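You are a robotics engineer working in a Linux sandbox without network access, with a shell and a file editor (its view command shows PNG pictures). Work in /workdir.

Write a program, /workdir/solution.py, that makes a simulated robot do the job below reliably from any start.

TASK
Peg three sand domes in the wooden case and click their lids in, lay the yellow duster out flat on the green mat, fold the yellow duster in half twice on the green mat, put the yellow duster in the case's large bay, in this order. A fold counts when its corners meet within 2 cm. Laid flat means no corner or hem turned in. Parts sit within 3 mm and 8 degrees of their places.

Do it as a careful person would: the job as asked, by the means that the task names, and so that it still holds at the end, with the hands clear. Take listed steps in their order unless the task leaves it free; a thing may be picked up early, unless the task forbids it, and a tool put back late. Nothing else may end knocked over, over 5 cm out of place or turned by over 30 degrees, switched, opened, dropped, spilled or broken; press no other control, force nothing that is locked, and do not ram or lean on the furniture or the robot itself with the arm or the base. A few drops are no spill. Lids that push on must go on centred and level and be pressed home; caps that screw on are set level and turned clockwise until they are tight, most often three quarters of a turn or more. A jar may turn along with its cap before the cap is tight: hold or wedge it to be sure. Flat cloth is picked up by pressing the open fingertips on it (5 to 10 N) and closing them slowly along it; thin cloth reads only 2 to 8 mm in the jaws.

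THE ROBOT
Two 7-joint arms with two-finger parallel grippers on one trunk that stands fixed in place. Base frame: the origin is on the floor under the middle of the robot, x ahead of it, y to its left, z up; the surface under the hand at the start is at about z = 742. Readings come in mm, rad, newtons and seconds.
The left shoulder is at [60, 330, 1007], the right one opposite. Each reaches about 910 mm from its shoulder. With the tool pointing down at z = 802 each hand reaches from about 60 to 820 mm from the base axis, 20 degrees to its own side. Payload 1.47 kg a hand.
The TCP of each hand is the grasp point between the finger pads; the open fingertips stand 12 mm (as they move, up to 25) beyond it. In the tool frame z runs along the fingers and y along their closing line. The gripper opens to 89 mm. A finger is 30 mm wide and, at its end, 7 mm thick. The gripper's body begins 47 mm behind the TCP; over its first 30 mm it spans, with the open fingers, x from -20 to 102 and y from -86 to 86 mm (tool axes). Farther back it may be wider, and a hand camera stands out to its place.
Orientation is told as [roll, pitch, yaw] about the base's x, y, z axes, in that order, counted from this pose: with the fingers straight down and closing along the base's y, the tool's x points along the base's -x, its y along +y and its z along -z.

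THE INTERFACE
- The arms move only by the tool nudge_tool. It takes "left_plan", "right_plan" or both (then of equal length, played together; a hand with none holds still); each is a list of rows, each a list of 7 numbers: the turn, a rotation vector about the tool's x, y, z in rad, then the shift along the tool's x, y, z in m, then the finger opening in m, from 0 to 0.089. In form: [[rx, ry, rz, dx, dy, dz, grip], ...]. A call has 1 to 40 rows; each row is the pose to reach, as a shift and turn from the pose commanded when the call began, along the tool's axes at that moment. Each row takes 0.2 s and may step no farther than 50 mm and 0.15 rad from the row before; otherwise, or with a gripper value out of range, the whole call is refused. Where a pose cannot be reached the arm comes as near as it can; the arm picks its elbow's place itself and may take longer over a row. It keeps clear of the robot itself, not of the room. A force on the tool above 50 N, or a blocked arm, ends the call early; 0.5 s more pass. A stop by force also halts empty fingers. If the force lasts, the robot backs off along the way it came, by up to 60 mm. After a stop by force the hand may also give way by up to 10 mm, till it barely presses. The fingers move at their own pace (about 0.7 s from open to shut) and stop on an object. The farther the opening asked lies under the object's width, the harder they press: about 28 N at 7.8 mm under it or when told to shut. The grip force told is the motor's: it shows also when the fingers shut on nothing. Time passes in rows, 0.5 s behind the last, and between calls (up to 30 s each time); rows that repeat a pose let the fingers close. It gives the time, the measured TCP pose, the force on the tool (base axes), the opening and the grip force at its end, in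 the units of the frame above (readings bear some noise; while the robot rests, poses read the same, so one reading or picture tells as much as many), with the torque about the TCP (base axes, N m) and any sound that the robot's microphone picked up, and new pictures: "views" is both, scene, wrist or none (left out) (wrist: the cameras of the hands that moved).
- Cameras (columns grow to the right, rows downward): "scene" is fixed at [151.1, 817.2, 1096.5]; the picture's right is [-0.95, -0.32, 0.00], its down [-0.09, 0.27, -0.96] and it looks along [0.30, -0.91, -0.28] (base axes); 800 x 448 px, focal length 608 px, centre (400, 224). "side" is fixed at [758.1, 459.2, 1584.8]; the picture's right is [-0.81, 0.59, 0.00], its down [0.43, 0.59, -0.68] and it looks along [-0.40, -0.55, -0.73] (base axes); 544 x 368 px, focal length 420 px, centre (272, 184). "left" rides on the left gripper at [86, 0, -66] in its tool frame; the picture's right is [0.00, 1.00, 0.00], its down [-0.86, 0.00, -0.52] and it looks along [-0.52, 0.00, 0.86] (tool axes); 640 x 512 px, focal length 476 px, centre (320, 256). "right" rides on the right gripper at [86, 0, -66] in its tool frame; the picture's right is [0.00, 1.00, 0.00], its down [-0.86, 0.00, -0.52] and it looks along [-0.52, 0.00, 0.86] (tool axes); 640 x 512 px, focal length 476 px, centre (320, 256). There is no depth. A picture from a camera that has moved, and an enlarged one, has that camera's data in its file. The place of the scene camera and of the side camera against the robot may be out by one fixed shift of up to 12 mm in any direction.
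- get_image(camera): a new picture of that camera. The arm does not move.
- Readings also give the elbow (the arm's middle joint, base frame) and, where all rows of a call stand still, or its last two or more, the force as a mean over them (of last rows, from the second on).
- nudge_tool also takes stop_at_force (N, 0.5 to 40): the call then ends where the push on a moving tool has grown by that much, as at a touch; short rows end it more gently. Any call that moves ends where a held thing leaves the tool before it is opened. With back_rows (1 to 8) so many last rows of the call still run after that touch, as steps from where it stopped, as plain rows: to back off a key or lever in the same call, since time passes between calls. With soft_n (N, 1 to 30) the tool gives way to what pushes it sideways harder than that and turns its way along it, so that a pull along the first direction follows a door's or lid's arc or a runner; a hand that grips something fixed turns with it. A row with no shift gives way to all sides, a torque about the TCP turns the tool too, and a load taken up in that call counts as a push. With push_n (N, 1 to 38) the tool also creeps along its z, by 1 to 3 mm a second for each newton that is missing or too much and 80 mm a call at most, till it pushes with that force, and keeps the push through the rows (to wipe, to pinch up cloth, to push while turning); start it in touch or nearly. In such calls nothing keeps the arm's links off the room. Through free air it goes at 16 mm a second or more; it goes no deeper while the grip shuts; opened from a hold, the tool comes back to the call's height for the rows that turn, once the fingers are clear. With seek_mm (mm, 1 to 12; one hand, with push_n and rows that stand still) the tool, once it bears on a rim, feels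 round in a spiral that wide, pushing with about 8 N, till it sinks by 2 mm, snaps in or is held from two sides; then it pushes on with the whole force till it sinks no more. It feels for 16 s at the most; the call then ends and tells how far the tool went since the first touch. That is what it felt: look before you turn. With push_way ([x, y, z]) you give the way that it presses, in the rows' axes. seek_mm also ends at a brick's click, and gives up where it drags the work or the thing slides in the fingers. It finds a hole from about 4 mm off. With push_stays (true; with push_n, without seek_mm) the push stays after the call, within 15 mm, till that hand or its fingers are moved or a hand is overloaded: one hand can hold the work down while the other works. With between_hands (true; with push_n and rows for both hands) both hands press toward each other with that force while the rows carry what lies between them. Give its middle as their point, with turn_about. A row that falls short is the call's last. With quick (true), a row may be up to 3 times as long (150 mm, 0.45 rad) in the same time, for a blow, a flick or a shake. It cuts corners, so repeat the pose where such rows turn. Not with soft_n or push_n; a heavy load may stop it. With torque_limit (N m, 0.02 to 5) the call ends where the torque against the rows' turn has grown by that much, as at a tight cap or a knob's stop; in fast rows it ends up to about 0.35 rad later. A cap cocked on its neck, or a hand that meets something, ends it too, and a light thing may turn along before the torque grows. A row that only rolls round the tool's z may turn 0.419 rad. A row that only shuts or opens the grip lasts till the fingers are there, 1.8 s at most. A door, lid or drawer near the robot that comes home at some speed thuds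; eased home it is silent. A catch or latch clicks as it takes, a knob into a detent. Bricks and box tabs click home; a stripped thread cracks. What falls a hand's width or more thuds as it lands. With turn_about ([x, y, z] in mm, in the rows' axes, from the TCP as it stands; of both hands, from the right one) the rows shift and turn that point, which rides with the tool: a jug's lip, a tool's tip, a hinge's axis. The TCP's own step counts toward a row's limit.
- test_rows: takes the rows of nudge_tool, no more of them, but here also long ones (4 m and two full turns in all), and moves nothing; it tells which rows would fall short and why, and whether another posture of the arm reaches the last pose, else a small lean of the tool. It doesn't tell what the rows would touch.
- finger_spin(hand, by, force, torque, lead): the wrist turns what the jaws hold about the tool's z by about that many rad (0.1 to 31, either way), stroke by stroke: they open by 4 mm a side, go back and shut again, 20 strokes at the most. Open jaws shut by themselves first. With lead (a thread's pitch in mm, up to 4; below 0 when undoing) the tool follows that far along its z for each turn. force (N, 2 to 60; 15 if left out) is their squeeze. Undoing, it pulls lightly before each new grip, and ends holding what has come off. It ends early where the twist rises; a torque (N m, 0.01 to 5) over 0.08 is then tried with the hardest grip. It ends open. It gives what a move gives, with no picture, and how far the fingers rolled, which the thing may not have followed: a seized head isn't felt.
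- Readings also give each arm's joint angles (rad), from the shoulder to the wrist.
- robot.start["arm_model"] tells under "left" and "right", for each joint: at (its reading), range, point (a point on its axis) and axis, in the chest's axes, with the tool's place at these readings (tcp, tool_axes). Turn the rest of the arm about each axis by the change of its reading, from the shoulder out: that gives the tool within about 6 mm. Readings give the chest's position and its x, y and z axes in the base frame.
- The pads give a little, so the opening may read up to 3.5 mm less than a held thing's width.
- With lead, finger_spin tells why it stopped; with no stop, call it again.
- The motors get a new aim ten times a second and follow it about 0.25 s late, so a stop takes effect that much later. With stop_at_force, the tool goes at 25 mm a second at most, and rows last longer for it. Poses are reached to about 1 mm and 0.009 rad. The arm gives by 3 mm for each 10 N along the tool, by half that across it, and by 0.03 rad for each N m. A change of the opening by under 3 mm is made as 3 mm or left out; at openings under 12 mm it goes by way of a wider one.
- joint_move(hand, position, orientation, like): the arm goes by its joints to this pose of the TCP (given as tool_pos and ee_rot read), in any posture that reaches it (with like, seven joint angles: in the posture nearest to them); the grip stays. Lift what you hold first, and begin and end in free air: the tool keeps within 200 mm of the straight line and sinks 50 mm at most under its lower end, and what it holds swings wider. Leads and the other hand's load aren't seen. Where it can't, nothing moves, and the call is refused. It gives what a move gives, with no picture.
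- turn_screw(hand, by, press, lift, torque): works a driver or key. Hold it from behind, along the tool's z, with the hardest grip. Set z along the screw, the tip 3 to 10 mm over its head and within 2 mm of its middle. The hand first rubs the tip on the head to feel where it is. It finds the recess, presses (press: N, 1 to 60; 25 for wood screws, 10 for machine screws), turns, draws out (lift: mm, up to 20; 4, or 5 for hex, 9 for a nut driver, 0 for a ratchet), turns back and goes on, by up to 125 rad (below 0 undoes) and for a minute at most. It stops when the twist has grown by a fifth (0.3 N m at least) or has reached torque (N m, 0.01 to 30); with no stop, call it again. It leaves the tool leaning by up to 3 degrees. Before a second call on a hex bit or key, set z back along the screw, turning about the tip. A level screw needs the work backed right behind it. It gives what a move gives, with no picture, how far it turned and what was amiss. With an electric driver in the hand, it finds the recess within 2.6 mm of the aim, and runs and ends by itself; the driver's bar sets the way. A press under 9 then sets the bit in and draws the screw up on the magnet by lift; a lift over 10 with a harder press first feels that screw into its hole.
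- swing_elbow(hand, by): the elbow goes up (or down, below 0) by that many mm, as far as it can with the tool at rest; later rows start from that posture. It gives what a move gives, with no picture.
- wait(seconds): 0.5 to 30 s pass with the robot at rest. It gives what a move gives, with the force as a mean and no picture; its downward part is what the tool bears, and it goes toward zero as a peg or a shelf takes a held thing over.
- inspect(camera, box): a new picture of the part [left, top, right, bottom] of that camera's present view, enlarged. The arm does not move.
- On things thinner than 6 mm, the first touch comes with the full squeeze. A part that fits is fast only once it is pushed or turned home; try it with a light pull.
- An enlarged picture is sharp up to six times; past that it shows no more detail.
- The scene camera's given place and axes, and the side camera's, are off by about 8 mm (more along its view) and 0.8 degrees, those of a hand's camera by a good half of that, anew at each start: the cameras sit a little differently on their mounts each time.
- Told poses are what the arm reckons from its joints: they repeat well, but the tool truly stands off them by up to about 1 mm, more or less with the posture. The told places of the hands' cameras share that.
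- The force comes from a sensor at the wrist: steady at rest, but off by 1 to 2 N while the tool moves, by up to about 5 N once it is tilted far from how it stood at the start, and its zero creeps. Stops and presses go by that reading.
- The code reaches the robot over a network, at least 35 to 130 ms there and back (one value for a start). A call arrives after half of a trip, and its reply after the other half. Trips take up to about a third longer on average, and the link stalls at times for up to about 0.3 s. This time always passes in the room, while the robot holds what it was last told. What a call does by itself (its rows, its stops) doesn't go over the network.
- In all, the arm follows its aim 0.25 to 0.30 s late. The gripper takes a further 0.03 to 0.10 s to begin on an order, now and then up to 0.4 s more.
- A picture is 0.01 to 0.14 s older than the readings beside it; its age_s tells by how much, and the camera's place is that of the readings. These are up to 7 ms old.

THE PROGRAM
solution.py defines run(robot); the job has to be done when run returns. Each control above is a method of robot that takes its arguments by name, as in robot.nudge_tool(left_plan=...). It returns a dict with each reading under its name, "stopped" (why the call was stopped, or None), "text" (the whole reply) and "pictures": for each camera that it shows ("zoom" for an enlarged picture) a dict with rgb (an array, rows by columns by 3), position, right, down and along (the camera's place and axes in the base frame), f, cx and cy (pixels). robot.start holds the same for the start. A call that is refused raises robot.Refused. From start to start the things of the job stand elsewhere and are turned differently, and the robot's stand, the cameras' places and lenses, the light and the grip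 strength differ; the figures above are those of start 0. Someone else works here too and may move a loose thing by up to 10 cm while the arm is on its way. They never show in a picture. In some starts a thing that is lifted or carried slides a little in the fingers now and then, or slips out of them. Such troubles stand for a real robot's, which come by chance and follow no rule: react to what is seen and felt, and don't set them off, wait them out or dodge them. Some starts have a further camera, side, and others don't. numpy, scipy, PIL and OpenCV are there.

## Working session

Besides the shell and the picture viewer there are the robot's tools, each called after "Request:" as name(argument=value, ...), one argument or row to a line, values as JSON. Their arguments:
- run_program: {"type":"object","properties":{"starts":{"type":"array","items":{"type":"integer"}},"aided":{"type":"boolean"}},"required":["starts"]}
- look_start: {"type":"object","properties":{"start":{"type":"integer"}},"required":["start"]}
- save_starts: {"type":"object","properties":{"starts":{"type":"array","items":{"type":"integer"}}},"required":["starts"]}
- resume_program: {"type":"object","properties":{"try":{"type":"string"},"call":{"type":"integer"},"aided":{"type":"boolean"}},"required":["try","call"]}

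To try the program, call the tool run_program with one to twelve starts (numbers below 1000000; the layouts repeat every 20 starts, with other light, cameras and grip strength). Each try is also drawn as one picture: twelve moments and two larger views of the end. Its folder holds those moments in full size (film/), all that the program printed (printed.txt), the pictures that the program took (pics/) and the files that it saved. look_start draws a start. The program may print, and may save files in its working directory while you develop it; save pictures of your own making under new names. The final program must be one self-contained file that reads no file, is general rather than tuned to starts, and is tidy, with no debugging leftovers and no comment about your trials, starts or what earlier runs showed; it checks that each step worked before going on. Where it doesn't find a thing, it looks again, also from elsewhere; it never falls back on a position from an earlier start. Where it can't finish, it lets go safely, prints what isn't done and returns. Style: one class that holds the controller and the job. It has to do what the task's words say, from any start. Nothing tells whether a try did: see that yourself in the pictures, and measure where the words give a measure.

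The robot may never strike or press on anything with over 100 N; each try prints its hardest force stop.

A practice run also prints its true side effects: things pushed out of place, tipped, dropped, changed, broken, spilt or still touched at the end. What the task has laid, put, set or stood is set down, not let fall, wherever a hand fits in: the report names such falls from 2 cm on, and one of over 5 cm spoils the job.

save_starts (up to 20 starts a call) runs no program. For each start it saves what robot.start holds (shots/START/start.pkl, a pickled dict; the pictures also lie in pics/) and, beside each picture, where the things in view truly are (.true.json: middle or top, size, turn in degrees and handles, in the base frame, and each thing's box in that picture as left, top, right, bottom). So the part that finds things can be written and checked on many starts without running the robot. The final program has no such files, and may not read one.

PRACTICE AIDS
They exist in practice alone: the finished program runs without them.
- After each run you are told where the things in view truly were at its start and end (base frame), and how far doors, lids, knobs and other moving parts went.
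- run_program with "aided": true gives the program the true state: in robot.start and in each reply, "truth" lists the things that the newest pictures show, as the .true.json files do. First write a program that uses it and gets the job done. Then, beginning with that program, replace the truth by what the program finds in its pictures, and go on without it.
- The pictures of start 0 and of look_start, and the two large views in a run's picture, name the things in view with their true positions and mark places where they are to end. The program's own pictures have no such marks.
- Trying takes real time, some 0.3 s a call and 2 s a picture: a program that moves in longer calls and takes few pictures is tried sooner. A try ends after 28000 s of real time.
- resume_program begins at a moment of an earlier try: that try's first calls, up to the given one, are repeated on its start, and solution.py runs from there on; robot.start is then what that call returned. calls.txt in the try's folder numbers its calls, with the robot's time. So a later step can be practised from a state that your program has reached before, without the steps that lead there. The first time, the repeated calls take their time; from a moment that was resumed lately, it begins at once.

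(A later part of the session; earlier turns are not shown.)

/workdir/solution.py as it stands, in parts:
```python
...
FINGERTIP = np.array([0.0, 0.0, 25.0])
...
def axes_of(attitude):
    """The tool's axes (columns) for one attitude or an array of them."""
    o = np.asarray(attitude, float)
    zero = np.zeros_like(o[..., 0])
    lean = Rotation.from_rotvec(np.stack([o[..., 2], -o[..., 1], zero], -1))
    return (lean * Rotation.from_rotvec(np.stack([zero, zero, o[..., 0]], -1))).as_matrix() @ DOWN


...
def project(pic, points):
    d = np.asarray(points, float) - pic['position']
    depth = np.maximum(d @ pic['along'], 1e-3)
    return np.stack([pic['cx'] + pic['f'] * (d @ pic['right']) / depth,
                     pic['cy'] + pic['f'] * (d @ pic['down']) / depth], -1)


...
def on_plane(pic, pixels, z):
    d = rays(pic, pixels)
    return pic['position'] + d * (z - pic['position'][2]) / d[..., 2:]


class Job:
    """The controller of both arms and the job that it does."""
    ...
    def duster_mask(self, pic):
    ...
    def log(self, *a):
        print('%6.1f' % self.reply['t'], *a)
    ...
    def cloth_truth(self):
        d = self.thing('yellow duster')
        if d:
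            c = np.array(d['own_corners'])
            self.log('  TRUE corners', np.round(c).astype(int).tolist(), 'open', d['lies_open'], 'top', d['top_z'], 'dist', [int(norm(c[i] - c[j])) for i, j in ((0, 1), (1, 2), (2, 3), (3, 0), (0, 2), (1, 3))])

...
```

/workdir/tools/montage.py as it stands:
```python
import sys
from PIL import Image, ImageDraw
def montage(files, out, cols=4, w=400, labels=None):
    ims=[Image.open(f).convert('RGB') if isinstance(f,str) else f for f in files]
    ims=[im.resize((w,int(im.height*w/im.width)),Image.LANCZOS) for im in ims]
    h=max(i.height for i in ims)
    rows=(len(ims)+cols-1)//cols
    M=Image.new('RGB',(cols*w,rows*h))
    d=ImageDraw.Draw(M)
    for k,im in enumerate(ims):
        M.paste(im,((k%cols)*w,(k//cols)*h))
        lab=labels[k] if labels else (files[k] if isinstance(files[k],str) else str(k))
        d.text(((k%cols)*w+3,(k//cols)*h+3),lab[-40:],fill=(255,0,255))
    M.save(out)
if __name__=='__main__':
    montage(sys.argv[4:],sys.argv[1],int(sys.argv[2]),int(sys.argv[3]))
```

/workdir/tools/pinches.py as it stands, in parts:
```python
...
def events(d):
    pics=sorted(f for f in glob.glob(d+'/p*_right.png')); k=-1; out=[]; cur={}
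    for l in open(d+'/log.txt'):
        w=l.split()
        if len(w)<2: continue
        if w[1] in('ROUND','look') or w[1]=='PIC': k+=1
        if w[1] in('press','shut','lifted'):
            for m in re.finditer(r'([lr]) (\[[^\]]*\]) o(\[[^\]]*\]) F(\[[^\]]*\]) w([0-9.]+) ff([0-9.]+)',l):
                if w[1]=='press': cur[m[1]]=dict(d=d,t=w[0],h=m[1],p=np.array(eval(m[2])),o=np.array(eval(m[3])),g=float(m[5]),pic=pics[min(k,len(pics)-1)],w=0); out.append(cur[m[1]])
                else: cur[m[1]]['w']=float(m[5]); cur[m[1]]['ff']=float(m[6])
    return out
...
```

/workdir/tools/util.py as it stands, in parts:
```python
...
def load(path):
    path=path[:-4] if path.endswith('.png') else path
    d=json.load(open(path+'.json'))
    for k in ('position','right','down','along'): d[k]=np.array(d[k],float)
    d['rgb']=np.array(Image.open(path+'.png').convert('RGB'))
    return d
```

Request:
run_program(
  starts=[0,1,3,5,7,10,14,16,17],
  aided=true,
)

```text
start 0: the program ran to its end; ended at 219 s after 97 calls; force stops 0; side effects: none; picture: runs/009_start0/film.png
truly, at the start (base frame, mm): collared sand dome middle [306.0, 269.0, 768.0], turned -93.0 degrees; collared sand dome middle [374.0, 266.0, 768.0], turned -93.0 degrees; collared sand dome middle [450.0, 255.0, 768.0], turned -39.0 degrees; cast lid middle [303.0, 211.0, 756.0], turned -93.0 degrees; cast lid middle [246.0, 292.0, 748.0], turned -35.0 degrees; cast lid middle [448.0, 198.0, 756.0], turned -23.0 degrees; yellow duster middle [467.0, -279.0, 761.0], its own corners [[425.0, -302.0, 743.0], [341.0, -322.0, 744.0], [506.0, -220.0, 775.0], [587.0, -269.0, 743.0]], 21% lying open; green mat top [591.0, 10.0, 742.0], turned -90.0 degrees; case's large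 bay top [427.0, 50.0, 748.0], turned -90.0 degrees; wooden case middle [390.0, 50.0, 754.0], turned -90.0 degrees; dome board middle [372.0, 242.0, 746.0], turned -93.0 degrees
truly, at the end (base frame, mm): collared sand dome middle [306.0, 269.0, 768.0], turned -93.0 degrees; collared sand dome middle [374.0, 266.0, 768.0], turned -93.0 degrees; collared sand dome middle [450.0, 255.0, 768.0], turned -39.0 degrees; cast lid middle [303.0, 211.0, 756.0], turned -93.0 degrees; cast lid middle [246.0, 292.0, 748.0], turned -35.0 degrees; cast lid middle [448.0, 198.0, 756.0], turned -23.0 degrees; yellow duster middle [560.0, -253.0, 750.0], its own corners [[651.0, -398.0, 767.0], [414.0, -382.0, 759.0], [489.0, -66.0, 743.0], [595.0, -152.0, 743.0]], 59% lying open; green mat top [591.0, 10.0, 742.0], turned -90.0 degrees; case's large bay top [427.0, 50.0, 748.0], turned -90.0 degrees; wooden case middle [390.0, 50.0, 754.0], turned -90.0 degrees
None tip hem side ends hem tip NOT FLAT  218.9 NOT FLAT real 1003

start 1: the program ran to its end; ended at 208 s after 96 calls; force stops 0; side effects: none; picture: runs/009_start1/film.png
truly, at the start (base frame, mm): collared sand dome middle [277.0, 323.0, 765.0], turned 115.0 degrees; collared sand dome middle [351.0, 274.0, 768.0], turned -93.0 degrees; collared sand dome middle [413.0, 213.0, 768.0], turned 176.0 degrees; cast lid middle [313.0, 218.0, 756.0], turned 22.0 degrees; cast lid middle [354.0, 230.0, 756.0], turned -62.0 degrees; cast lid middle [468.0, 299.0, 748.0], turned 117.0 degrees; yellow duster middle [547.0, -329.0, 764.0], its own corners [[528.0, -359.0, 743.0], [423.0, -359.0, 753.0], [534.0, -307.0, 789.0], [677.0, -332.0, 743.0]], 23% lying open; green mat top [591.0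, 10.0, 742.0], turned -90.0 degrees; case's large bay top [427.0, 50.0, 748.0], turned -90.0 degrees; wooden case middle [390.0, 50.0, 754.0], turned -90.0 degrees; dome board middle [350.0, 250.0, 746.0], turned -93.0 degrees
truly, at the end (base frame, mm): collared sand dome middle [277.0, 323.0, 765.0], turned 115.0 degrees; collared sand dome middle [351.0, 274.0, 768.0], turned -93.0 degrees; collared sand dome middle [413.0, 213.0, 768.0], turned 176.0 degrees; cast lid middle [313.0, 218.0, 756.0], turned 22.0 degrees; cast lid middle [354.0, 230.0, 756.0], turned -62.0 degrees; cast lid middle [468.0, 299.0, 748.0], turned 117.0 degrees; yellow duster middle [519.0, -243.0, 746.0], its own corners [[655.0, -400.0, 744.0], [662.0, -124.0, 767.0], [395.0, -66.0, 743.0], [347.0, -368.0, 754.0]], 87% lying open; green mat top [591.0, 10.0, 742.0], turned -90.0 degrees; case's large bay top [427.0, 50.0, 748.0], turned -90.0 degrees; wooden case middle [390.0, 50.0, 754.0], turned -90.0 degrees
None tip ends tip STOPPED stopped in row 4 (left hand): the h ends tip ends NOT FLAT  207.7 NOT FLAT real 948

start 3: the program ran to its end; ended at 217 s after 98 calls; force stops 0; side effects: none; picture: runs/009_start3/film.png
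truly, at the start (base frame, mm): collared sand dome middle [300.0, 387.0, 768.0], turned -23.0 degrees; collared sand dome middle [461.0, 329.0, 768.0], turned 34.0 degrees; collared sand dome middle [462.0, 416.0, 765.0], turned -151.0 degrees; cast lid middle [333.0, 292.0, 756.0], turned 151.0 degrees; cast lid middle [381.0, 327.0, 756.0], turned 108.0 degrees; cast lid middle [244.0, 340.0, 748.0], turned 178.0 degrees; yellow duster middle [509.0, -168.0, 767.0], its own corners [[488.0, -177.0, 743.0], [392.0, -188.0, 764.0], [631.0, -206.0, 763.0], [620.0, -197.0, 743.0]], 22% lying open; green mat top [592.0, 110.0, 742.0], turned -90.0 degrees; case's large bay top [427.0, 150.0, 748.0], turned -90.0 degrees; wooden case middle [390.0, 150.0, 754.0], turned -90.0 degrees; dome board middle [376.0, 345.0, 746.0], turned -88.0 degrees
truly, at the end (base frame, mm): collared sand dome middle [300.0, 387.0, 768.0], turned -23.0 degrees; collared sand dome middle [461.0, 329.0, 768.0], turned 34.0 degrees; collared sand dome middle [462.0, 416.0, 765.0], turned -151.0 degrees; cast lid middle [333.0, 292.0, 756.0], turned 151.0 degrees; cast lid middle [381.0, 327.0, 756.0], turned 108.0 degrees; cast lid middle [244.0, 340.0, 748.0], turned 178.0 degrees; yellow duster middle [575.0, -159.0, 749.0], its own corners [[471.0, -337.0, 743.0], [409.0, -37.0, 762.0], [695.0, -6.0, 745.0], [708.0, -284.0, 755.0]], 78% lying open; green mat top [592.0, 110.0, 742.0], turned -90.0 degrees; case's large bay top [424.0, 158.0, 748.0], turned -92.0 degrees; wooden case middle [387.0, 159.0, 754.0], turned -92.0 degrees
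None tip hem tip hem tip ends NOT FLAT  217.0 NOT FLAT real 910

start 5: the program ran to its end; ended at 211 s after 93 calls; force stops 0; side effects: none; picture: runs/009_start5/film.png
truly, at the start (base frame, mm): collared sand dome middle [361.0, 405.0, 768.0], turned 87.0 degrees; collared sand dome middle [435.0, 383.0, 768.0], turned -93.0 degrees; collared sand dome middle [551.0, 392.0, 765.0], turned -152.0 degrees; cast lid middle [428.0, 290.0, 748.0], turned -68.0 degrees; cast lid middle [481.0, 289.0, 748.0], turned -16.0 degrees; cast lid middle [552.0, 339.0, 748.0], turned 91.0 degrees; yellow duster middle [568.0, -235.0, 763.0], its own corners [[549.0, -263.0, 743.0], [436.0, -246.0, 748.0], [679.0, -235.0, 760.0], [686.0, -261.0, 744.0]], 24% lying open; green mat top [691.0, 110.0, 742.0], turned -90.0 degrees; case's large bay top [527.0, 150.0, 748.0], turned -90.0 degrees; wooden case middle [490.0, 150.0, 754.0], turned -90.0 degrees; dome board middle [432.0, 392.0, 746.0], turned -107.0 degrees
truly, at the end (base frame, mm): collared sand dome middle [361.0, 405.0, 768.0], turned 87.0 degrees; collared sand dome middle [435.0, 383.0, 768.0], turned -93.0 degrees; collared sand dome middle [551.0, 392.0, 765.0], turned -152.0 degrees; cast lid middle [428.0, 290.0, 748.0], turned -68.0 degrees; cast lid middle [481.0, 289.0, 748.0], turned -16.0 degrees; cast lid middle [552.0, 339.0, 748.0], turned 91.0 degrees; yellow duster middle [452.0, -164.0, 749.0], its own corners [[583.0, -49.0, 743.0], [458.0, -249.0, 744.0], [520.0, -286.0, 759.0], [493.0, -24.0, 743.0]], 46% lying open; green mat top [691.0, 110.0, 742.0], turned -90.0 degrees; case's large bay top [527.0, 150.0, 748.0], turned -90.0 degrees; wooden case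 middle [490.0, 150.0, 754.0], turned -90.0 degrees; dome board middle [432.0, 392.0, 746.0], turned -107.0 degrees
ELBOW [  41.1 -406.  1294. ] [ 1.068 -0.422 None tip STOPPED stopped in row 1 (right hand): the  TROUBLE stopped in row 1 (right hand): the  None side hem hem tip NOT FLAT  211.0 NOT FLAT real 948

start 7: the program ran to its end; ended at 213 s after 93 calls; force stops 0; side effects: none; picture: runs/009_start7/film.png
truly, at the start (base frame, mm): collared sand dome middle [330.0, 351.0, 766.0], turned 127.0 degrees; collared sand dome middle [435.0, 337.0, 768.0], turned -83.0 degrees; collared sand dome middle [502.0, 345.0, 768.0], turned -83.0 degrees; cast lid middle [443.0, 287.0, 756.0], turned -38.0 degrees; cast lid middle [385.0, 239.0, 748.0], turned 68.0 degrees; cast lid middle [488.0, 271.0, 756.0], turned 146.0 degrees; yellow duster middle [572.0, -232.0, 767.0], its own corners [[560.0, -264.0, 743.0], [462.0, -276.0, 752.0], [550.0, -240.0, 800.0], [705.0, -206.0, 743.0]], 23% lying open; green mat top [641.0, 60.0, 742.0], turned -90.0 degrees; case's large bay top [477.0, 100.0, 748.0], turned -90.0 degrees; wooden case middle [440.0, 100.0, 754.0], turned -90.0 degrees; dome board middle [437.0, 313.0, 746.0], turned -83.0 degrees
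truly, at the end (base frame, mm): collared sand dome middle [330.0, 351.0, 766.0], turned 127.0 degrees; collared sand dome middle [435.0, 337.0, 768.0], turned -83.0 degrees; collared sand dome middle [502.0, 345.0, 768.0], turned -83.0 degrees; cast lid middle [443.0, 287.0, 756.0], turned -38.0 degrees; cast lid middle [385.0, 239.0, 748.0], turned 68.0 degrees; cast lid middle [488.0, 271.0, 756.0], turned 146.0 degrees; yellow duster middle [517.0, -296.0, 754.0], its own corners [[510.0, -264.0, 743.0], [378.0, -150.0, 750.0], [514.0, -272.0, 757.0], [593.0, -432.0, 743.0]], 45% lying open; green mat top [641.0, 60.0, 742.0], turned -90.0 degrees; case's large bay top [477.0, 100.0, 748.0], turned -90.0 degrees; dome board middle [437.0, 313.0, 746.0], turned -83.0 degrees; wooden case middle [440.0, 100.0, 754.0], turned -90.0 degrees
None tip hem STOPPED stopped in row 1 (right hand): the  hem tip side hem NOT FLAT  213.2 NOT FLAT real 940

start 10: the program ran to its end; ended at 245 s after 107 calls; force stops 0; side effects: none; picture: runs/009_start10/film.png
truly, at the start (base frame, mm): collared sand dome middle [356.0, 420.0, 765.0], turned -86.0 degrees; collared sand dome middle [420.0, 390.0, 768.0], turned -152.0 degrees; collared sand dome middle [495.0, 363.0, 768.0], turned -95.0 degrees; cast lid middle [519.0, 317.0, 756.0], turned 47.0 degrees; cast lid middle [393.0, 318.0, 756.0], turned 170.0 degrees; cast lid middle [458.0, 290.0, 756.0], turned 87.0 degrees; yellow duster middle [649.0, -226.0, 763.0], its own corners [[624.0, -245.0, 743.0], [529.0, -251.0, 743.0], [751.0, -256.0, 787.0], [768.0, -246.0, 743.0]], 26% lying open; green mat top [691.0, 110.0, 742.0], turned -90.0 degrees; case's large bay top [527.0,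 150.0, 748.0], turned -90.0 degrees; dome board middle [425.0, 344.0, 746.0], turned -95.0 degrees; wooden case middle [490.0, 150.0, 754.0], turned -90.0 degrees
truly, at the end (base frame, mm): collared sand dome middle [356.0, 420.0, 765.0], turned -86.0 degrees; collared sand dome middle [420.0, 390.0, 768.0], turned -152.0 degrees; collared sand dome middle [495.0, 363.0, 768.0], turned -95.0 degrees; cast lid middle [519.0, 317.0, 756.0], turned 47.0 degrees; cast lid middle [393.0, 318.0, 756.0], turned 170.0 degrees; cast lid middle [458.0, 290.0, 756.0], turned 87.0 degrees; yellow duster middle [523.0, -165.0, 743.0], its own corners [[671.0, -326.0, 747.0], [696.0, -28.0, 749.0], [367.0, -1.0, 746.0], [361.0, -304.0, 743.0]], 98% lying open; green mat top [691.0, 110.0, 742.0], turned -90.0 degrees; case's large bay top [530.0, 160.0, 748.0], turned -92.0 degrees; wooden case middle [493.0, 161.0, 754.0], turned -92.0 degrees; dome board middle [425.0, 344.0, 746.0], turned -95.0 degrees
None tip hem hem hem hem hem NOT FLAT  245.4 NOT FLAT real 971

start 14: the program ran to its end; ended at 206 s after 95 calls; force stops 0; side effects: none; picture: runs/009_start14/film.png
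truly, at the start (base frame, mm): collared sand dome middle [322.0, 415.0, 768.0], turned 32.0 degrees; collared sand dome middle [407.0, 455.0, 768.0], turned -103.0 degrees; collared sand dome middle [477.0, 461.0, 768.0], turned -165.0 degrees; cast lid middle [353.0, 362.0, 756.0], turned -76.0 degrees; cast lid middle [437.0, 394.0, 756.0], turned -95.0 degrees; cast lid middle [384.0, 370.0, 756.0], turned 140.0 degrees; yellow duster middle [510.0, -151.0, 764.0], its own corners [[468.0, -159.0, 743.0], [391.0, -103.0, 759.0], [561.0, -107.0, 791.0], [617.0, -221.0, 743.0]], 20% lying open; green mat top [642.0, 160.0, 742.0], turned -90.0 degrees; case's large bay top [477.0, 200.0, 748.0], turned -90.0 degrees; folded red t-shirt middle [390.0, 913.0, 771.0], turned 1.0 degrees; dome board middle [411.0, 412.0, 746.0], turned -76.0 degrees; folded red t-shirt middle [397.0, 922.0, 750.0], turned -1.0 degrees; wooden case middle [440.0, 200.0, 754.0], turned -90.0 degrees
truly, at the end (base frame, mm): collared sand dome middle [322.0, 415.0, 768.0], turned 32.0 degrees; collared sand dome middle [407.0, 455.0, 768.0], turned -103.0 degrees; collared sand dome middle [477.0, 461.0, 768.0], turned -165.0 degrees; cast lid middle [353.0, 362.0, 756.0], turned -76.0 degrees; cast lid middle [437.0, 394.0, 756.0], turned -95.0 degrees; cast lid middle [384.0, 370.0, 756.0], turned 140.0 degrees; yellow duster middle [661.0, -192.0, 752.0], its own corners [[567.0, -66.0, 743.0], [638.0, -167.0, 753.0], [611.0, -337.0, 743.0], [623.0, -94.0, 744.0]], 39% lying open; green mat top [642.0, 160.0, 742.0], turned -90.0 degrees; case's large bay top [477.0, 200.0, 748.0], turned -90.0 degrees; dome board middle [411.0, 412.0, 746.0], turned -76.0 degrees; wooden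 case middle [440.0, 200.0, 754.0], turned -90.0 degrees
None tip STOPPED stopped in row 1 (left hand): the h TROUBLE stopped in row 1 (left hand): the h None hem hem STOPPED stopped in row 1 (left hand): the h TROUBLE stopped in row 1 (left hand): the h None hem NOT FLAT  206.0 NOT FLAT real 846

start 16: the program ran to its end; ended at 227 s after 105 calls; force stops 0; side effects: none; picture: runs/009_start16/film.png
truly, at the start (base frame, mm): collared sand dome middle [353.0, 412.0, 765.0], turned -12.0 degrees; collared sand dome middle [494.0, 421.0, 765.0], turned 83.0 degrees; collared sand dome middle [574.0, 385.0, 765.0], turned 27.0 degrees; cast lid middle [347.0, 313.0, 748.0], turned -37.0 degrees; cast lid middle [462.0, 278.0, 748.0], turned -108.0 degrees; cast lid middle [554.0, 304.0, 756.0], turned 1.0 degrees; yellow duster middle [577.0, -243.0, 763.0], its own corners [[565.0, -259.0, 743.0], [457.0, -271.0, 753.0], [519.0, -285.0, 777.0], [701.0, -265.0, 744.0]], 30% lying open; green mat top [691.0, 110.0, 742.0], turned -90.0 degrees; case's large bay top [527.0, 150.0, 748.0], turned -90.0 degrees; dome board middle [459.0, 356.0, 746.0], turned -94.0 degrees; wooden case middle [490.0, 150.0, 754.0], turned -90.0 degrees
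truly, at the end (base frame, mm): collared sand dome middle [353.0, 412.0, 765.0], turned -12.0 degrees; collared sand dome middle [494.0, 421.0, 765.0], turned 83.0 degrees; collared sand dome middle [574.0, 385.0, 765.0], turned 27.0 degrees; cast lid middle [347.0, 313.0, 748.0], turned -37.0 degrees; cast lid middle [462.0, 278.0, 748.0], turned -108.0 degrees; cast lid middle [554.0, 304.0, 756.0], turned 1.0 degrees; yellow duster middle [480.0, -161.0, 745.0], its own corners [[647.0, -315.0, 743.0], [350.0, -323.0, 744.0], [396.0, -12.0, 743.0], [599.0, 0.0, 753.0]], 88% lying open; green mat top [691.0, 110.0, 742.0], turned -90.0 degrees; case's large bay top [527.0, 150.0, 748.0], turned -90.0 degrees; wooden case middle [490.0, 150.0, 754.0], turned -90.0 degrees; dome board middle [459.0, 356.0, 746.0], turned -94.0 degrees
ELBOW [  92.  -409.2 1292. ] [ 1.45  -0.368 None side STOPPED stopped in row 2 (left hand): the h ends tip ends hem hem NOT FLAT  227.4 NOT FLAT real 984

start 17: the program ran to its end; ended at 235 s after 108 calls; force stops 0; side effects: none; picture: runs/009_start17/film.png
truly, at the start (base frame, mm): collared sand dome middle [401.0, 206.0, 768.0], turned -103.0 degrees; collared sand dome middle [411.0, 279.0, 768.0], turned -171.0 degrees; collared sand dome middle [523.0, 274.0, 768.0], turned -90.0 degrees; cast lid middle [342.0, 291.0, 748.0], turned 9.0 degrees; cast lid middle [463.0, 187.0, 749.0], turned 22.0 degrees; cast lid middle [578.0, 212.0, 748.0], turned 147.0 degrees; yellow duster middle [635.0, -268.0, 762.0], its own corners [[630.0, -280.0, 743.0], [534.0, -302.0, 754.0], [596.0, -286.0, 786.0], [774.0, -266.0, 743.0]], 26% lying open; green mat top [691.0, 10.0, 742.0], turned -90.0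 degrees; case's large bay top [527.0, 50.0, 748.0], turned -90.0 degrees; wooden case middle [490.0, 50.0, 754.0], turned -90.0 degrees; dome board middle [455.0, 250.0, 746.0], turned -90.0 degrees
truly, at the end (base frame, mm): collared sand dome middle [401.0, 206.0, 768.0], turned -103.0 degrees; collared sand dome middle [411.0, 279.0, 768.0], turned -171.0 degrees; collared sand dome middle [523.0, 274.0, 768.0], turned -90.0 degrees; cast lid middle [342.0, 291.0, 748.0], turned 9.0 degrees; cast lid middle [463.0, 187.0, 749.0], turned 22.0 degrees; cast lid middle [578.0, 212.0, 748.0], turned 147.0 degrees; yellow duster middle [481.0, -261.0, 744.0], its own corners [[349.0, -79.0, 747.0], [640.0, -108.0, 743.0], [621.0, -440.0, 744.0], [325.0, -401.0, 756.0]], 96% lying open; green mat top [691.0, 10.0, 742.0], turned -90.0 degrees; case's large bay top [528.0, 55.0, 748.0], turned -91.0 degrees; wooden case middle [491.0, 56.0, 754.0], turned -91.0 degrees; dome board middle [455.0, 250.0, 746.0], turned -90.0 degrees
None side ends hem hem STOPPED stopped in row 2 (right hand): the  hem hem NOT FLAT  234.8 NOT FLAT real 903
```

```bash
cd /workdir; cat tools/grid.py; for d in runs/009_*; do echo $d $(head -1 $d/log.txt | cut -c8-20) pinches $(grep -c " press " $d/log.txt) miss $(grep -c MISS $d/log.txt); done; cat > tools/seq.py <<'E'
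import sys,glob,json; sys.path[:0]=['/workdir','/workdir/tools']
from solution import *; from util import load; from montage import montage
def ortho(pic,cy,S=0.42,W=560,H=620,x0=250):
    # image: right = -y, up = +x
    g=np.stack(np.meshgrid(cy-60-np.arange(int(H*S))/S, x0+W-np.arange(int(W*S))/S),-1)
    P=np.dstack([g[...,1],g[...,0],np.full(g.shape[:2],744.)]); uv=project(pic,P).astype(np.float32)
    return cv2.remap(cv2.GaussianBlur(pic['rgb'],(0,0),0.7) if S<0.6 else pic['rgb'],uv[...,0],uv[...,1],cv2.INTER_LINEAR)
if __name__=='__main__':
  n=int(sys.argv[1]); ims=[];labs=[]
  for d in sys.argv[2:]:
    fs=sorted(glob.glob(d+'/p*_right.png')); R=[l.split()[3] for l in open(d+'/log.txt') if 'ROUND' in l] if glob.glob(d+'/log.txt') else []
    for i in range(-(-len(fs)//n)*n):
        if i<len(fs):
            t=json.load(open(fs[i][:-3]+'json')).get('truth') or []; c=[x for x in t if x['name']=='wooden case']; cy=c[0]['centre'][1] if c else cy
            o=[x['lies_open'] for x in t if x['name']=='yellow duster']
            ims.append(Image.fromarray(ortho(load(fs[i]),cy,S=1900/n/620))); labs.append('%s %s %s %s'%(d.split('start')[1],fs[i].split('/')[-1][:-10],R[i] if i<len(R) else '',o))
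        else: ims.append(Image.new('RGB',ims[-1].size)); labs.append('')
  montage(ims,'/workdir/tmp/a.png',n,ims[0].size[0],labs)
E
python3 tools/seq.py 8 runs/009_start{0,1,3,5,7}; cp tmp/a.png tmp/b.png; python3 tools/seq.py 8 runs/009_start{10,14,16,17}
```

```text
import sys,glob
sys.path.insert(0,'/workdir/tools')
from montage import montage
from PIL import Image
out,pat,w=sys.argv[1],sys.argv[2],int(sys.argv[3])
rows=[sorted(glob.glob(d+'/'+pat)) for d in sys.argv[4:]]
n=max(map(len,rows)); files=[];labs=[]
for r in rows:
    files+=r+[Image.new('RGB',(64,40))]*(n-len(r)); labs+=[f.split('runs/')[-1][4:-4] for f in r]+['']*(n-len(r))
montage(files,out,n,w,labs)
runs/009_start0 {'hem': 'C', pinches 7 miss 0
runs/009_start1 {'hem': 'D', pinches 7 miss 0
runs/009_start10 {'hem': 'A', pinches 7 miss 0
runs/009_start14 {'hem': 'A', pinches 7 miss 2
runs/009_start16 {'hem': 'C', pinches 8 miss 1
runs/009_start17 {'hem': 'A', pinches 8 miss 1
runs/009_start3 {'hem': 'D', pinches 7 miss 0
runs/009_start5 {'hem': 'C', pinches 7 miss 1
runs/009_start7 {'hem': 'A', pinches 7 miss 0
```

View /workdir/tmp/b.png

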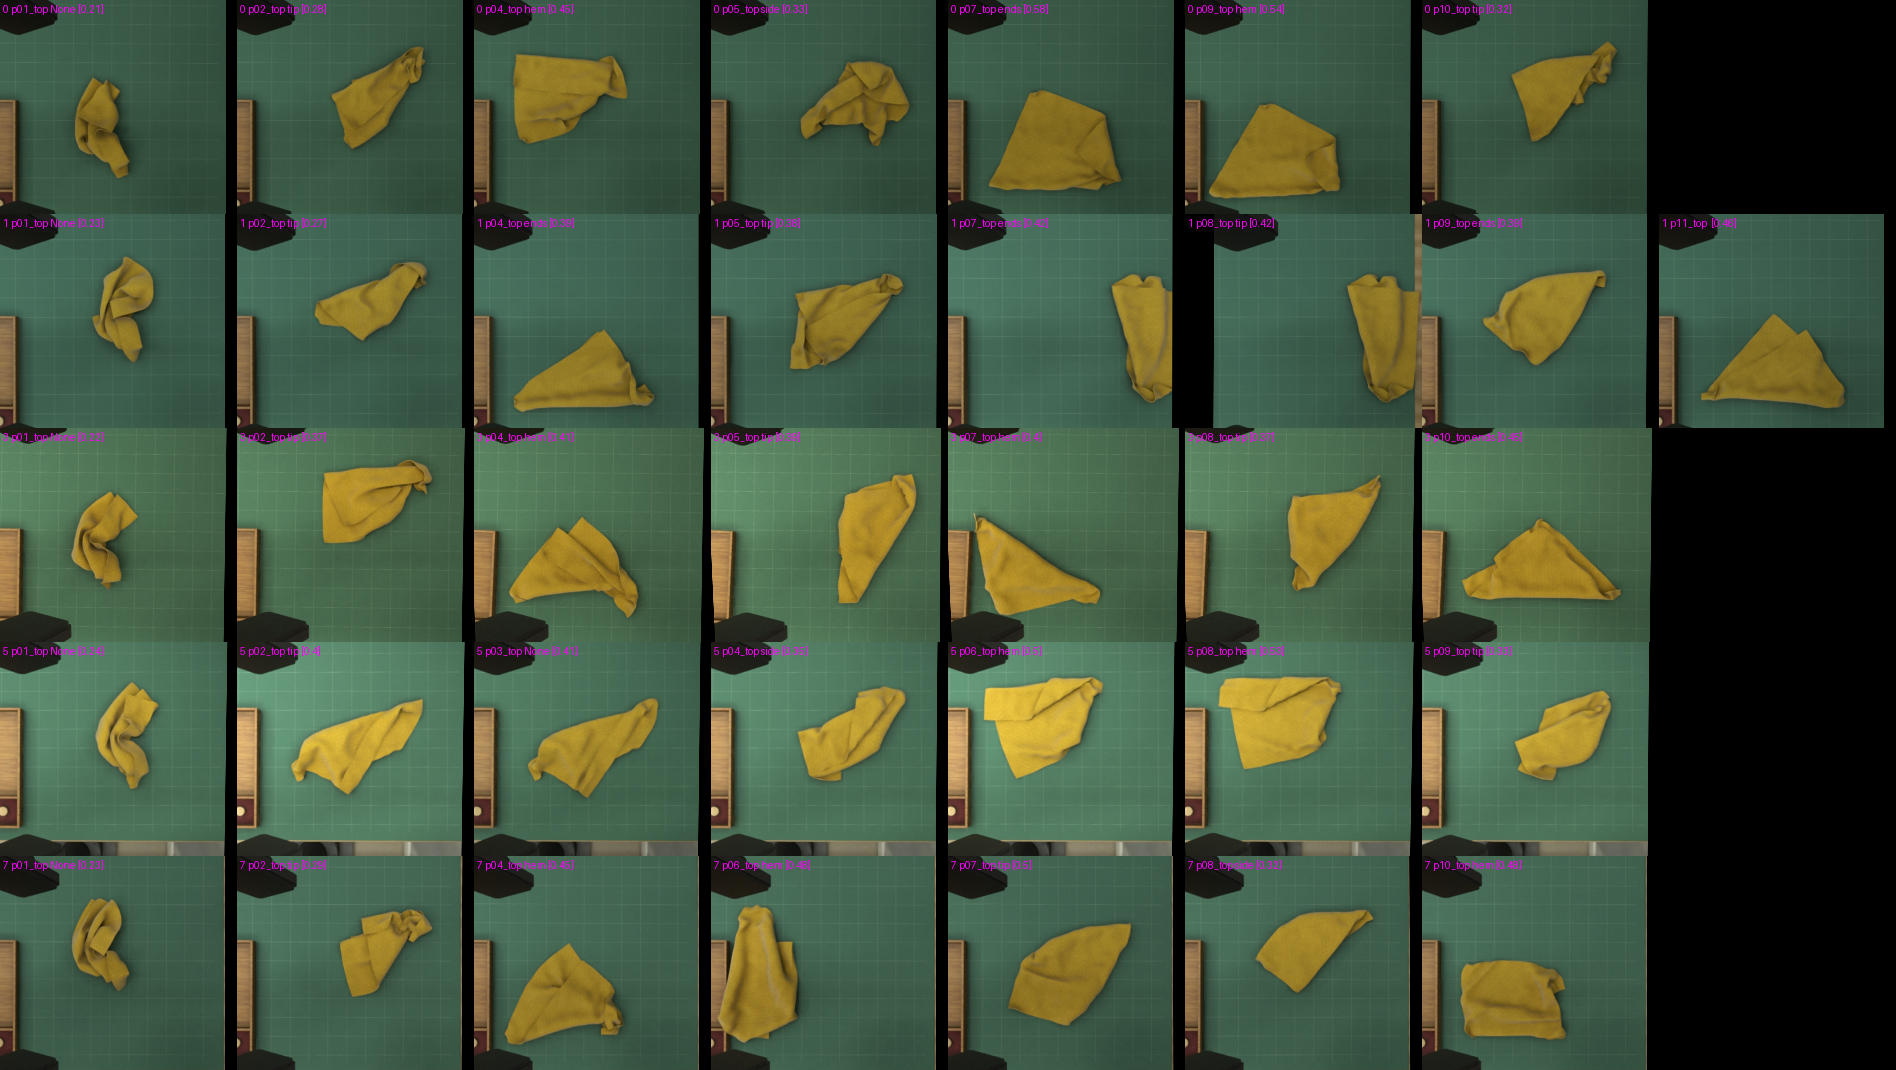

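View /workdir/tmp/a.png

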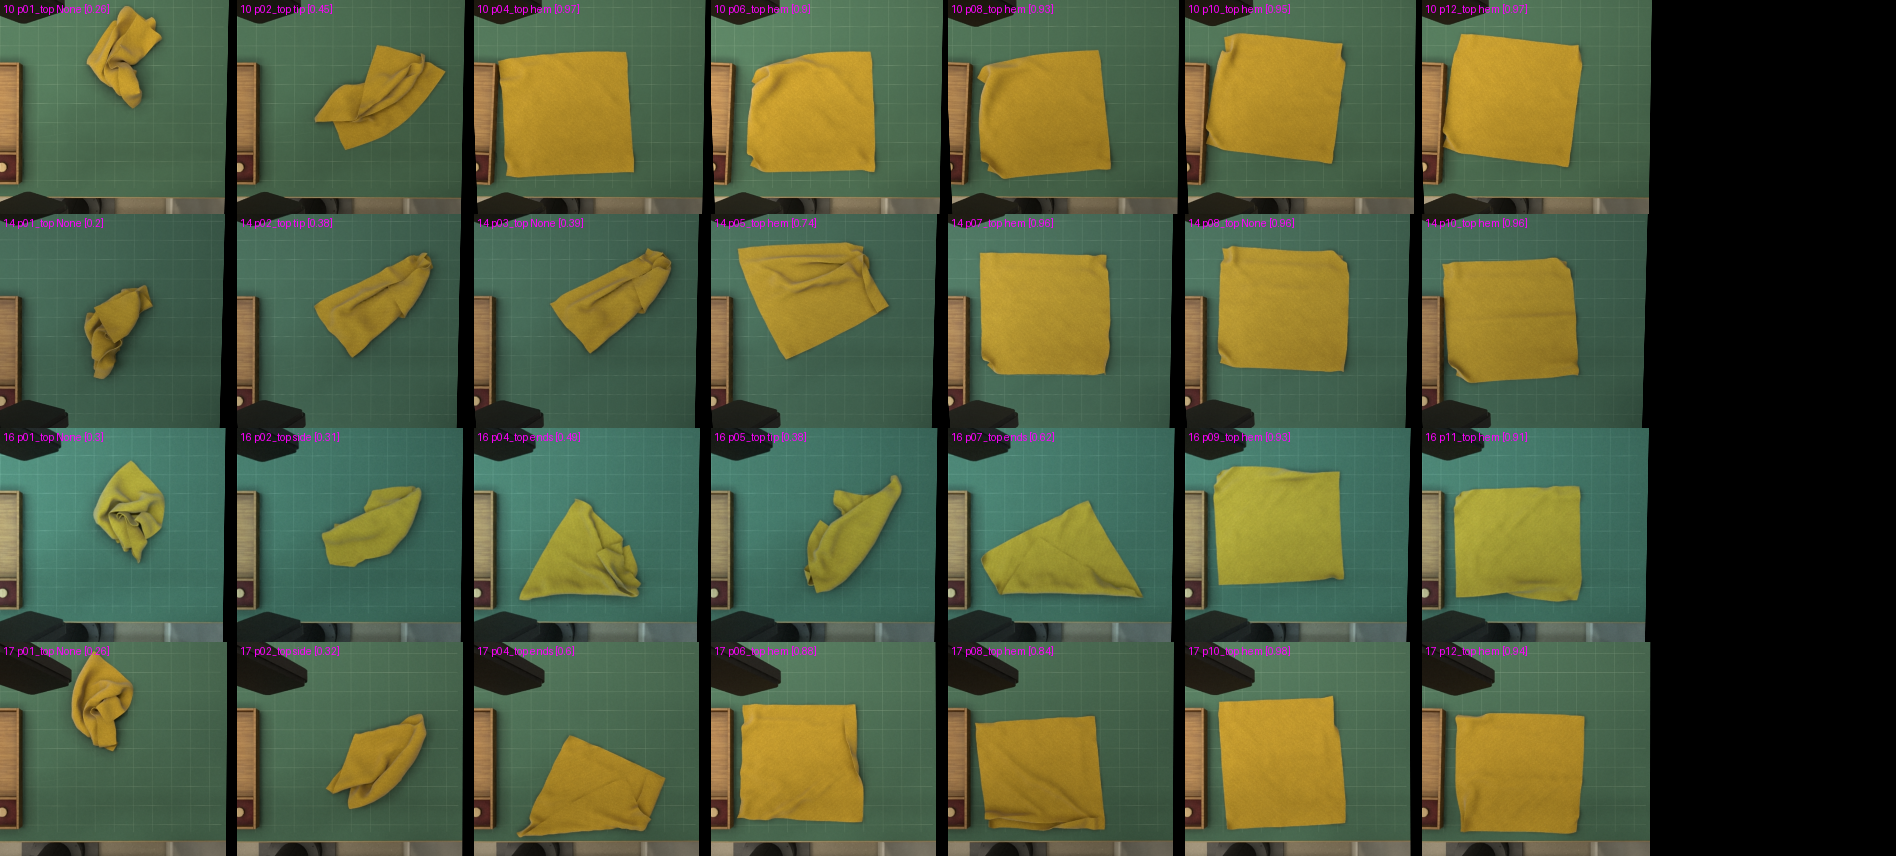

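```bash
cd /workdir && cat > tools/seq.py <<'E'
import sys,glob,json,re; sys.path[:0]=['/workdir','/workdir/tools']
from solution import *; from util import load; from montage import montage
def ortho(pic,centre,S,size):
    n=int(size*S); k=(np.arange(n)-n/2)/S
    g=np.stack(np.meshgrid(centre[1]-k, centre[0]-k),-1)
    P=np.dstack([g[...,1],g[...,0],np.full(g.shape[:2],744.)]); uv=project(pic,P).astype(np.float32)
    to=lambda p:(int(n/2+S*(centre[1]-p[1])),int(n/2+S*(centre[0]-p[0])))
    return cv2.remap(pic['rgb'],uv[...,0],uv[...,1],cv2.INTER_LINEAR),to
def rounds(d):
    L=[json.loads(l) for l in open(d+'/track.txt')]; out=[]
    for f in sorted(glob.glob(d+'/p*_right.png')):
        j=json.load(open(f[:-3]+'json')); out.append(dict(f=f,t=j.get('t'),truth=[x for x in j.get('truth') or [] if x['name']=='yellow duster'],pin=[],tag=''))
    k=-1
    for l in open(d+'/log.txt'):
        w=l.split()
        if len(w)<2: continue
        if w[1]=='PIC' or (out[0]['t'] is None and w[1] in('ROUND','look')): k+=1
        if w[1]=='ROUND': out[k]['tag']=w[3]
        if w[1]=='DO': out[k]['tag']+='>'+' '.join(w[2:])[:18]
        if w[1] in('press','shut') and k>=0:
            for m in re.finditer(r'([lr]) (\[[^\]]*\]) o(\[[^\]]*\]) F(\[[^\]]*\]) w([0-9.]+) ff([0-9.]+)',l):
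                if w[1]=='press': out[k]['pin'].append(dict(h=m[1],p=np.array(eval(m[2])),o=np.array(eval(m[3])),g=float(m[5]),w=0))
                else: [q for q in out[k]['pin'] if q['h']==m[1]][-1]['w']=float(m[5])
    return out
def draw(r,px,size=480):
    pic=load(r['f']); m=Job.duster_mask(Job.__new__(Job),pic)
    if m is None: c=on_plane(pic,np.array([320,256.]),744)
    else:
        q=on_plane(pic,np.argwhere(m)[::20,::-1],744); c=(q.min(0)+q.max(0))/2
    im,to=ortho(pic,c,px/size,size)
    for t in r['truth']:
        for i,p in enumerate(t['own_corners']):
            cv2.circle(im,to(p),2,(0,0,255),-1); cv2.putText(im,'ABCD'[i],(to(p)[0]+3,to(p)[1]-3),0,0.45,(255,255,255),1)
    for e in r['pin']:
        R=axes_of(e['o']); tip=e['p']+R@FINGERTIP
        for s in(1,-1): cv2.line(im,*[to(tip+R[:,0]*a+R[:,1]*s*(e['g']/2+3)) for a in(15,-15)],(255,0,0),2)
        cv2.putText(im,'%.1f'%e['w'],(to(tip)[0]-10,to(tip)[1]+28),0,0.4,(255,120,120),1)
    return Image.fromarray(im)
if __name__=='__main__':
  n=int(sys.argv[1]); ims=[];labs=[]
  for d in sys.argv[2:]:
    d,_,sl=d.partition(':'); R=rounds(d)
    if sl: R=R[slice(*[int(x) if x else None for x in sl.split(':')])]
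    for i in range(-(-len(R)//n)*n):
        if i<len(R):
            r=R[i]; ims.append(draw(r,min(1900//n,480))); labs.append('%s %s %s %s'%(d.split('start')[1],r['f'].split('/')[-1][:3],r['tag'],[t['lies_open'] for t in r['truth']]))
        else: ims.append(Image.new('RGB',ims[-1].size)); labs.append('')
  montage(ims,'/workdir/tmp/a.png',n,ims[0].size[0],labs)
E
python3 tools/seq.py 7 runs/009_start{0,1:0:7,3,5,7}
```

```text
(no output)
```

View /workdir/tmp/a.png

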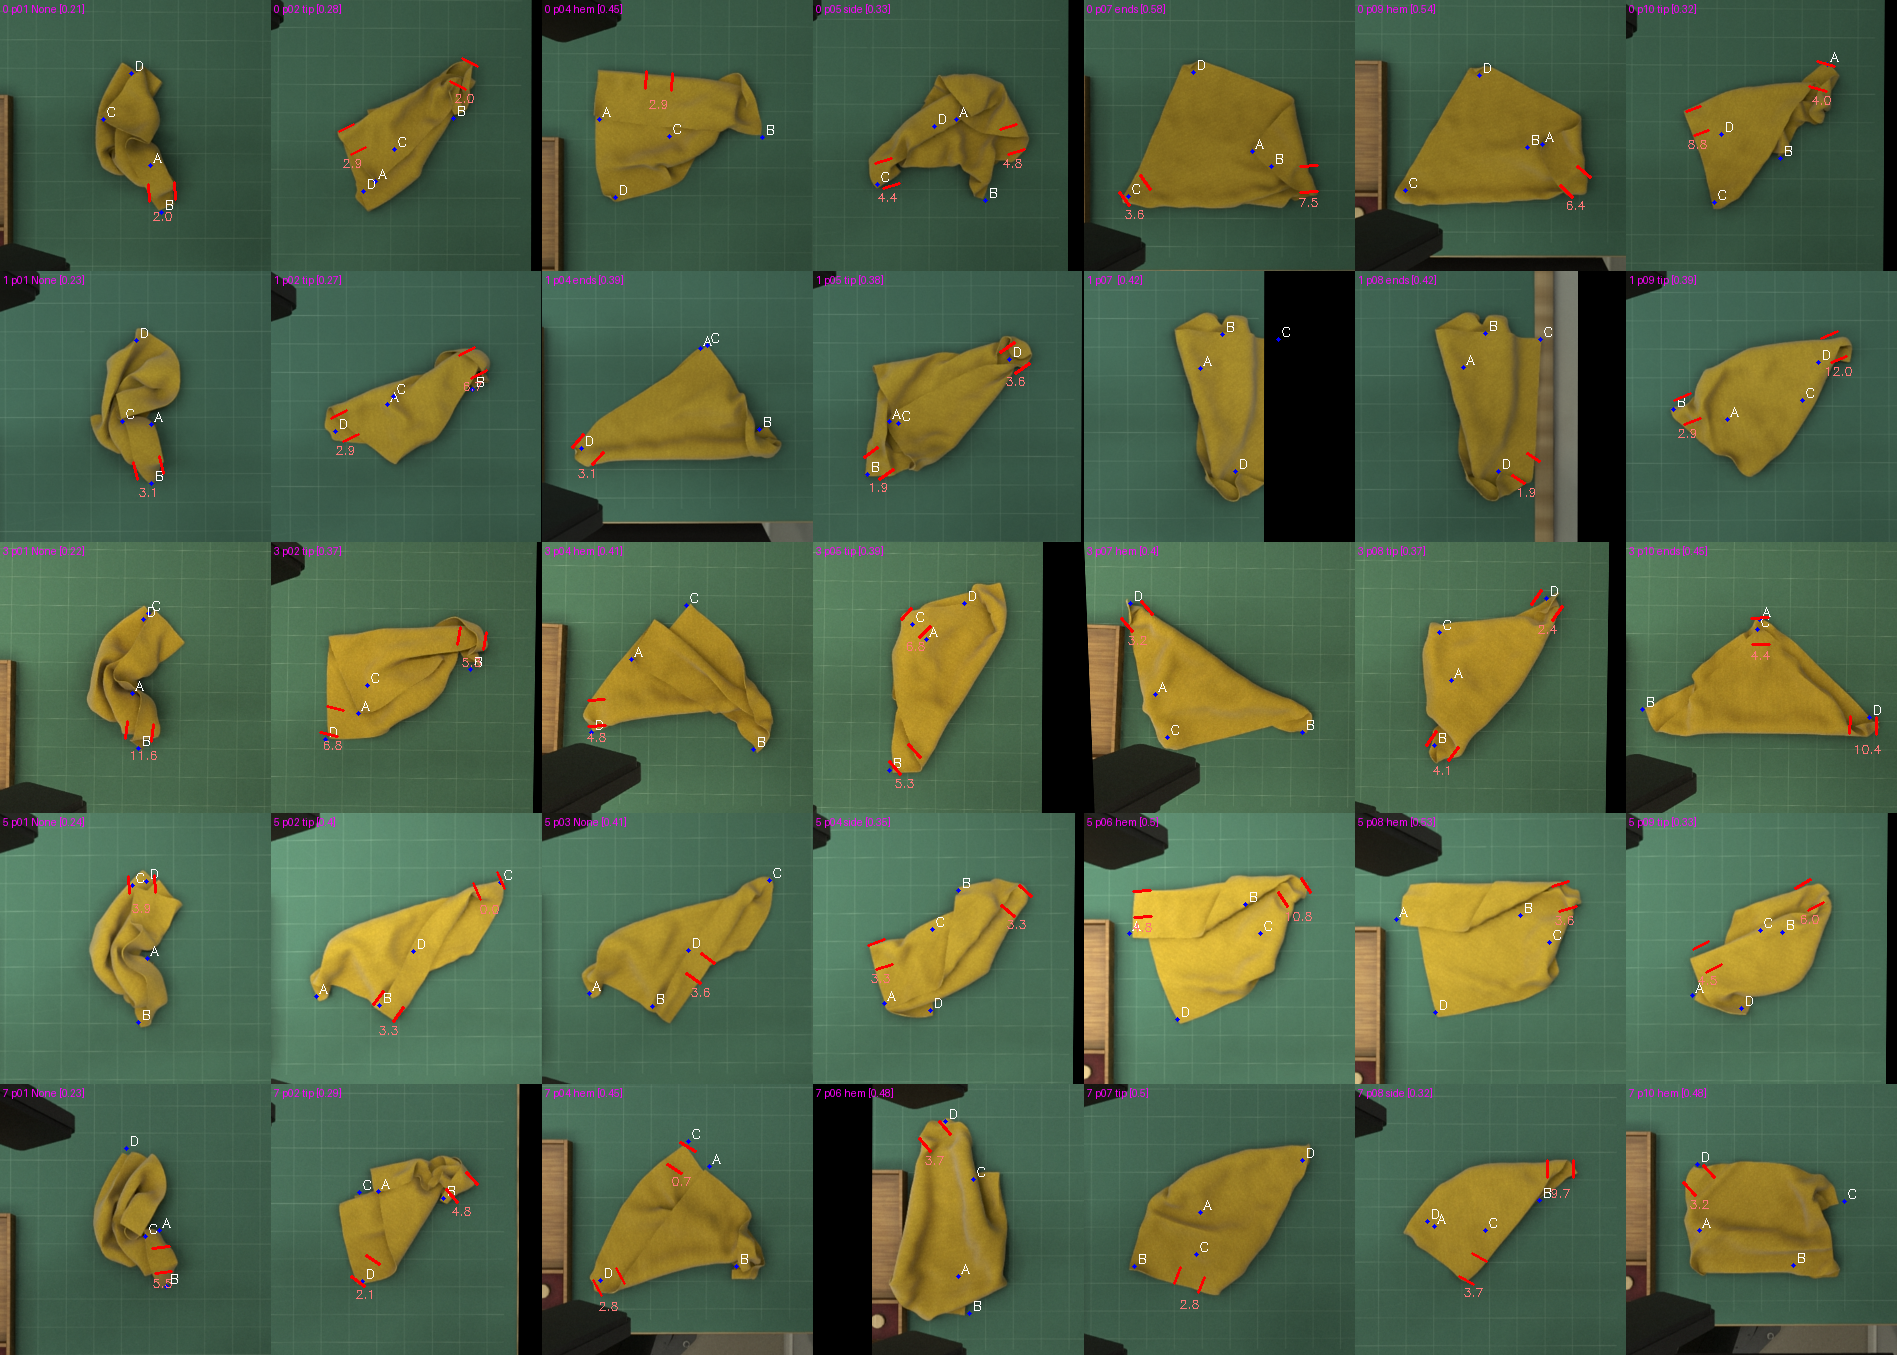

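```bash
cd /workdir && for s in 1 14 16 17; do echo == $s; grep -E -B2 "STOPPED.*left the tool" runs/009_start$s/log.txt | sed -E 's/ o\[[^]]*\]//g; s/\["(left|right) joints.*//; s/the commanded.*//' | cut -c1-170; done; python3 tools/seq.py 4 runs/009_start10:2:7:4 runs/009_start17:5:7 runs/009_start14:4:6 runs/009_start16:5:7 >/dev/null; python3 - <<'E'
import sys; sys.path[:0]=['/workdir','/workdir/tools']
from seq import *
ims=[];labs=[]
for s,k in((10,2),(10,6),(17,5),(17,6),(14,4),(14,5),(16,5),(16,6)):
    r=rounds('runs/009_start%d'%s)[k]; ims.append(draw(r,470,420)); labs.append('%d %d'%(s,k))
montage(ims,'tmp/a.png',4,470,labs)
E
```

```text
== 1
 108.5 lifted l [428.9, -237.9, 785.2] F[-0.9, -0.2, 0.4] w1.9 ff4.5 | r [613.9, -482.0, 787.7] F[0.0, -0.1, 0.1] w3.1 ff28.2
 112.2 up l [663.8, -182.9, 1087.0] F[-0.9, 1.4, 0.3] w1.2 ff2.4 | r [671.2, -476.7, 1084.0] F[-0.2, -0.1, 0.0] w3.1 ff28.3
 115.0 STOPPED stopped in row 4 (left hand): the held thing left the tool; 
== 14
  52.6 shut l [574.9, -84.8, 768.2] F[-0.3, 0.8, 7.6] w0.0 ff22.8 | r [685.9, -341.5, 772.2] F[-1.7, 1.8, 7.3] w6.1 ff7.1
  52.6 MISS ['left']
  54.0 STOPPED stopped in row 1 (left hand): the held thing left the tool; 
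--
 140.6 shut l [699.4, 30.4, 768.9] F[-1.1, -1.6, 8.8] w0.0 ff22.8 | r [686.1, -249.9, 768.3] F[0.1, 3.2, 7.4] w2.4 ff27.7
 140.6 MISS ['left']
 142.0 STOPPED stopped in row 1 (left hand): the held thing left the tool; 
== 16
  43.6 press l [478.2, -172.1, 769.2] F[-1.4, 1.6, 8.1] w40.0 ff0.3 | r [636.4, -364.1, 768.6] F[-1.3, 0.0, 7.3] w40.4 ff1.1
  50.4 shut l [479.1, -172.6, 770.1] F[0.1, 0.6, 8.0] w4.0 ff2.3 | r [636.9, -364.7, 771.2] F[-2.1, -0.2, 8.1] w6.4 ff13.7
  51.5 STOPPED stopped in row 2 (left hand): the held thing left the tool; 
== 17
 139.6 press l [590.7, -106.8, 766.8] F[-0.9, 1.0, 7.7] w40.8 ff0.6 | r [607.6, -368.3, 767.5] F[-1.3, 0.7, 8.0] w40.5 ff0.2
 146.7 shut l [590.5, -110.6, 767.8] F[1.0, -4.9, 8.2] w7.3 ff3.7 | r [607.9, -364.6, 768.6] F[-0.5, 3.7, 7.7] w6.5 ff4.3
 147.8 STOPPED stopped in row 2 (right hand): the held thing left the tool; 
```

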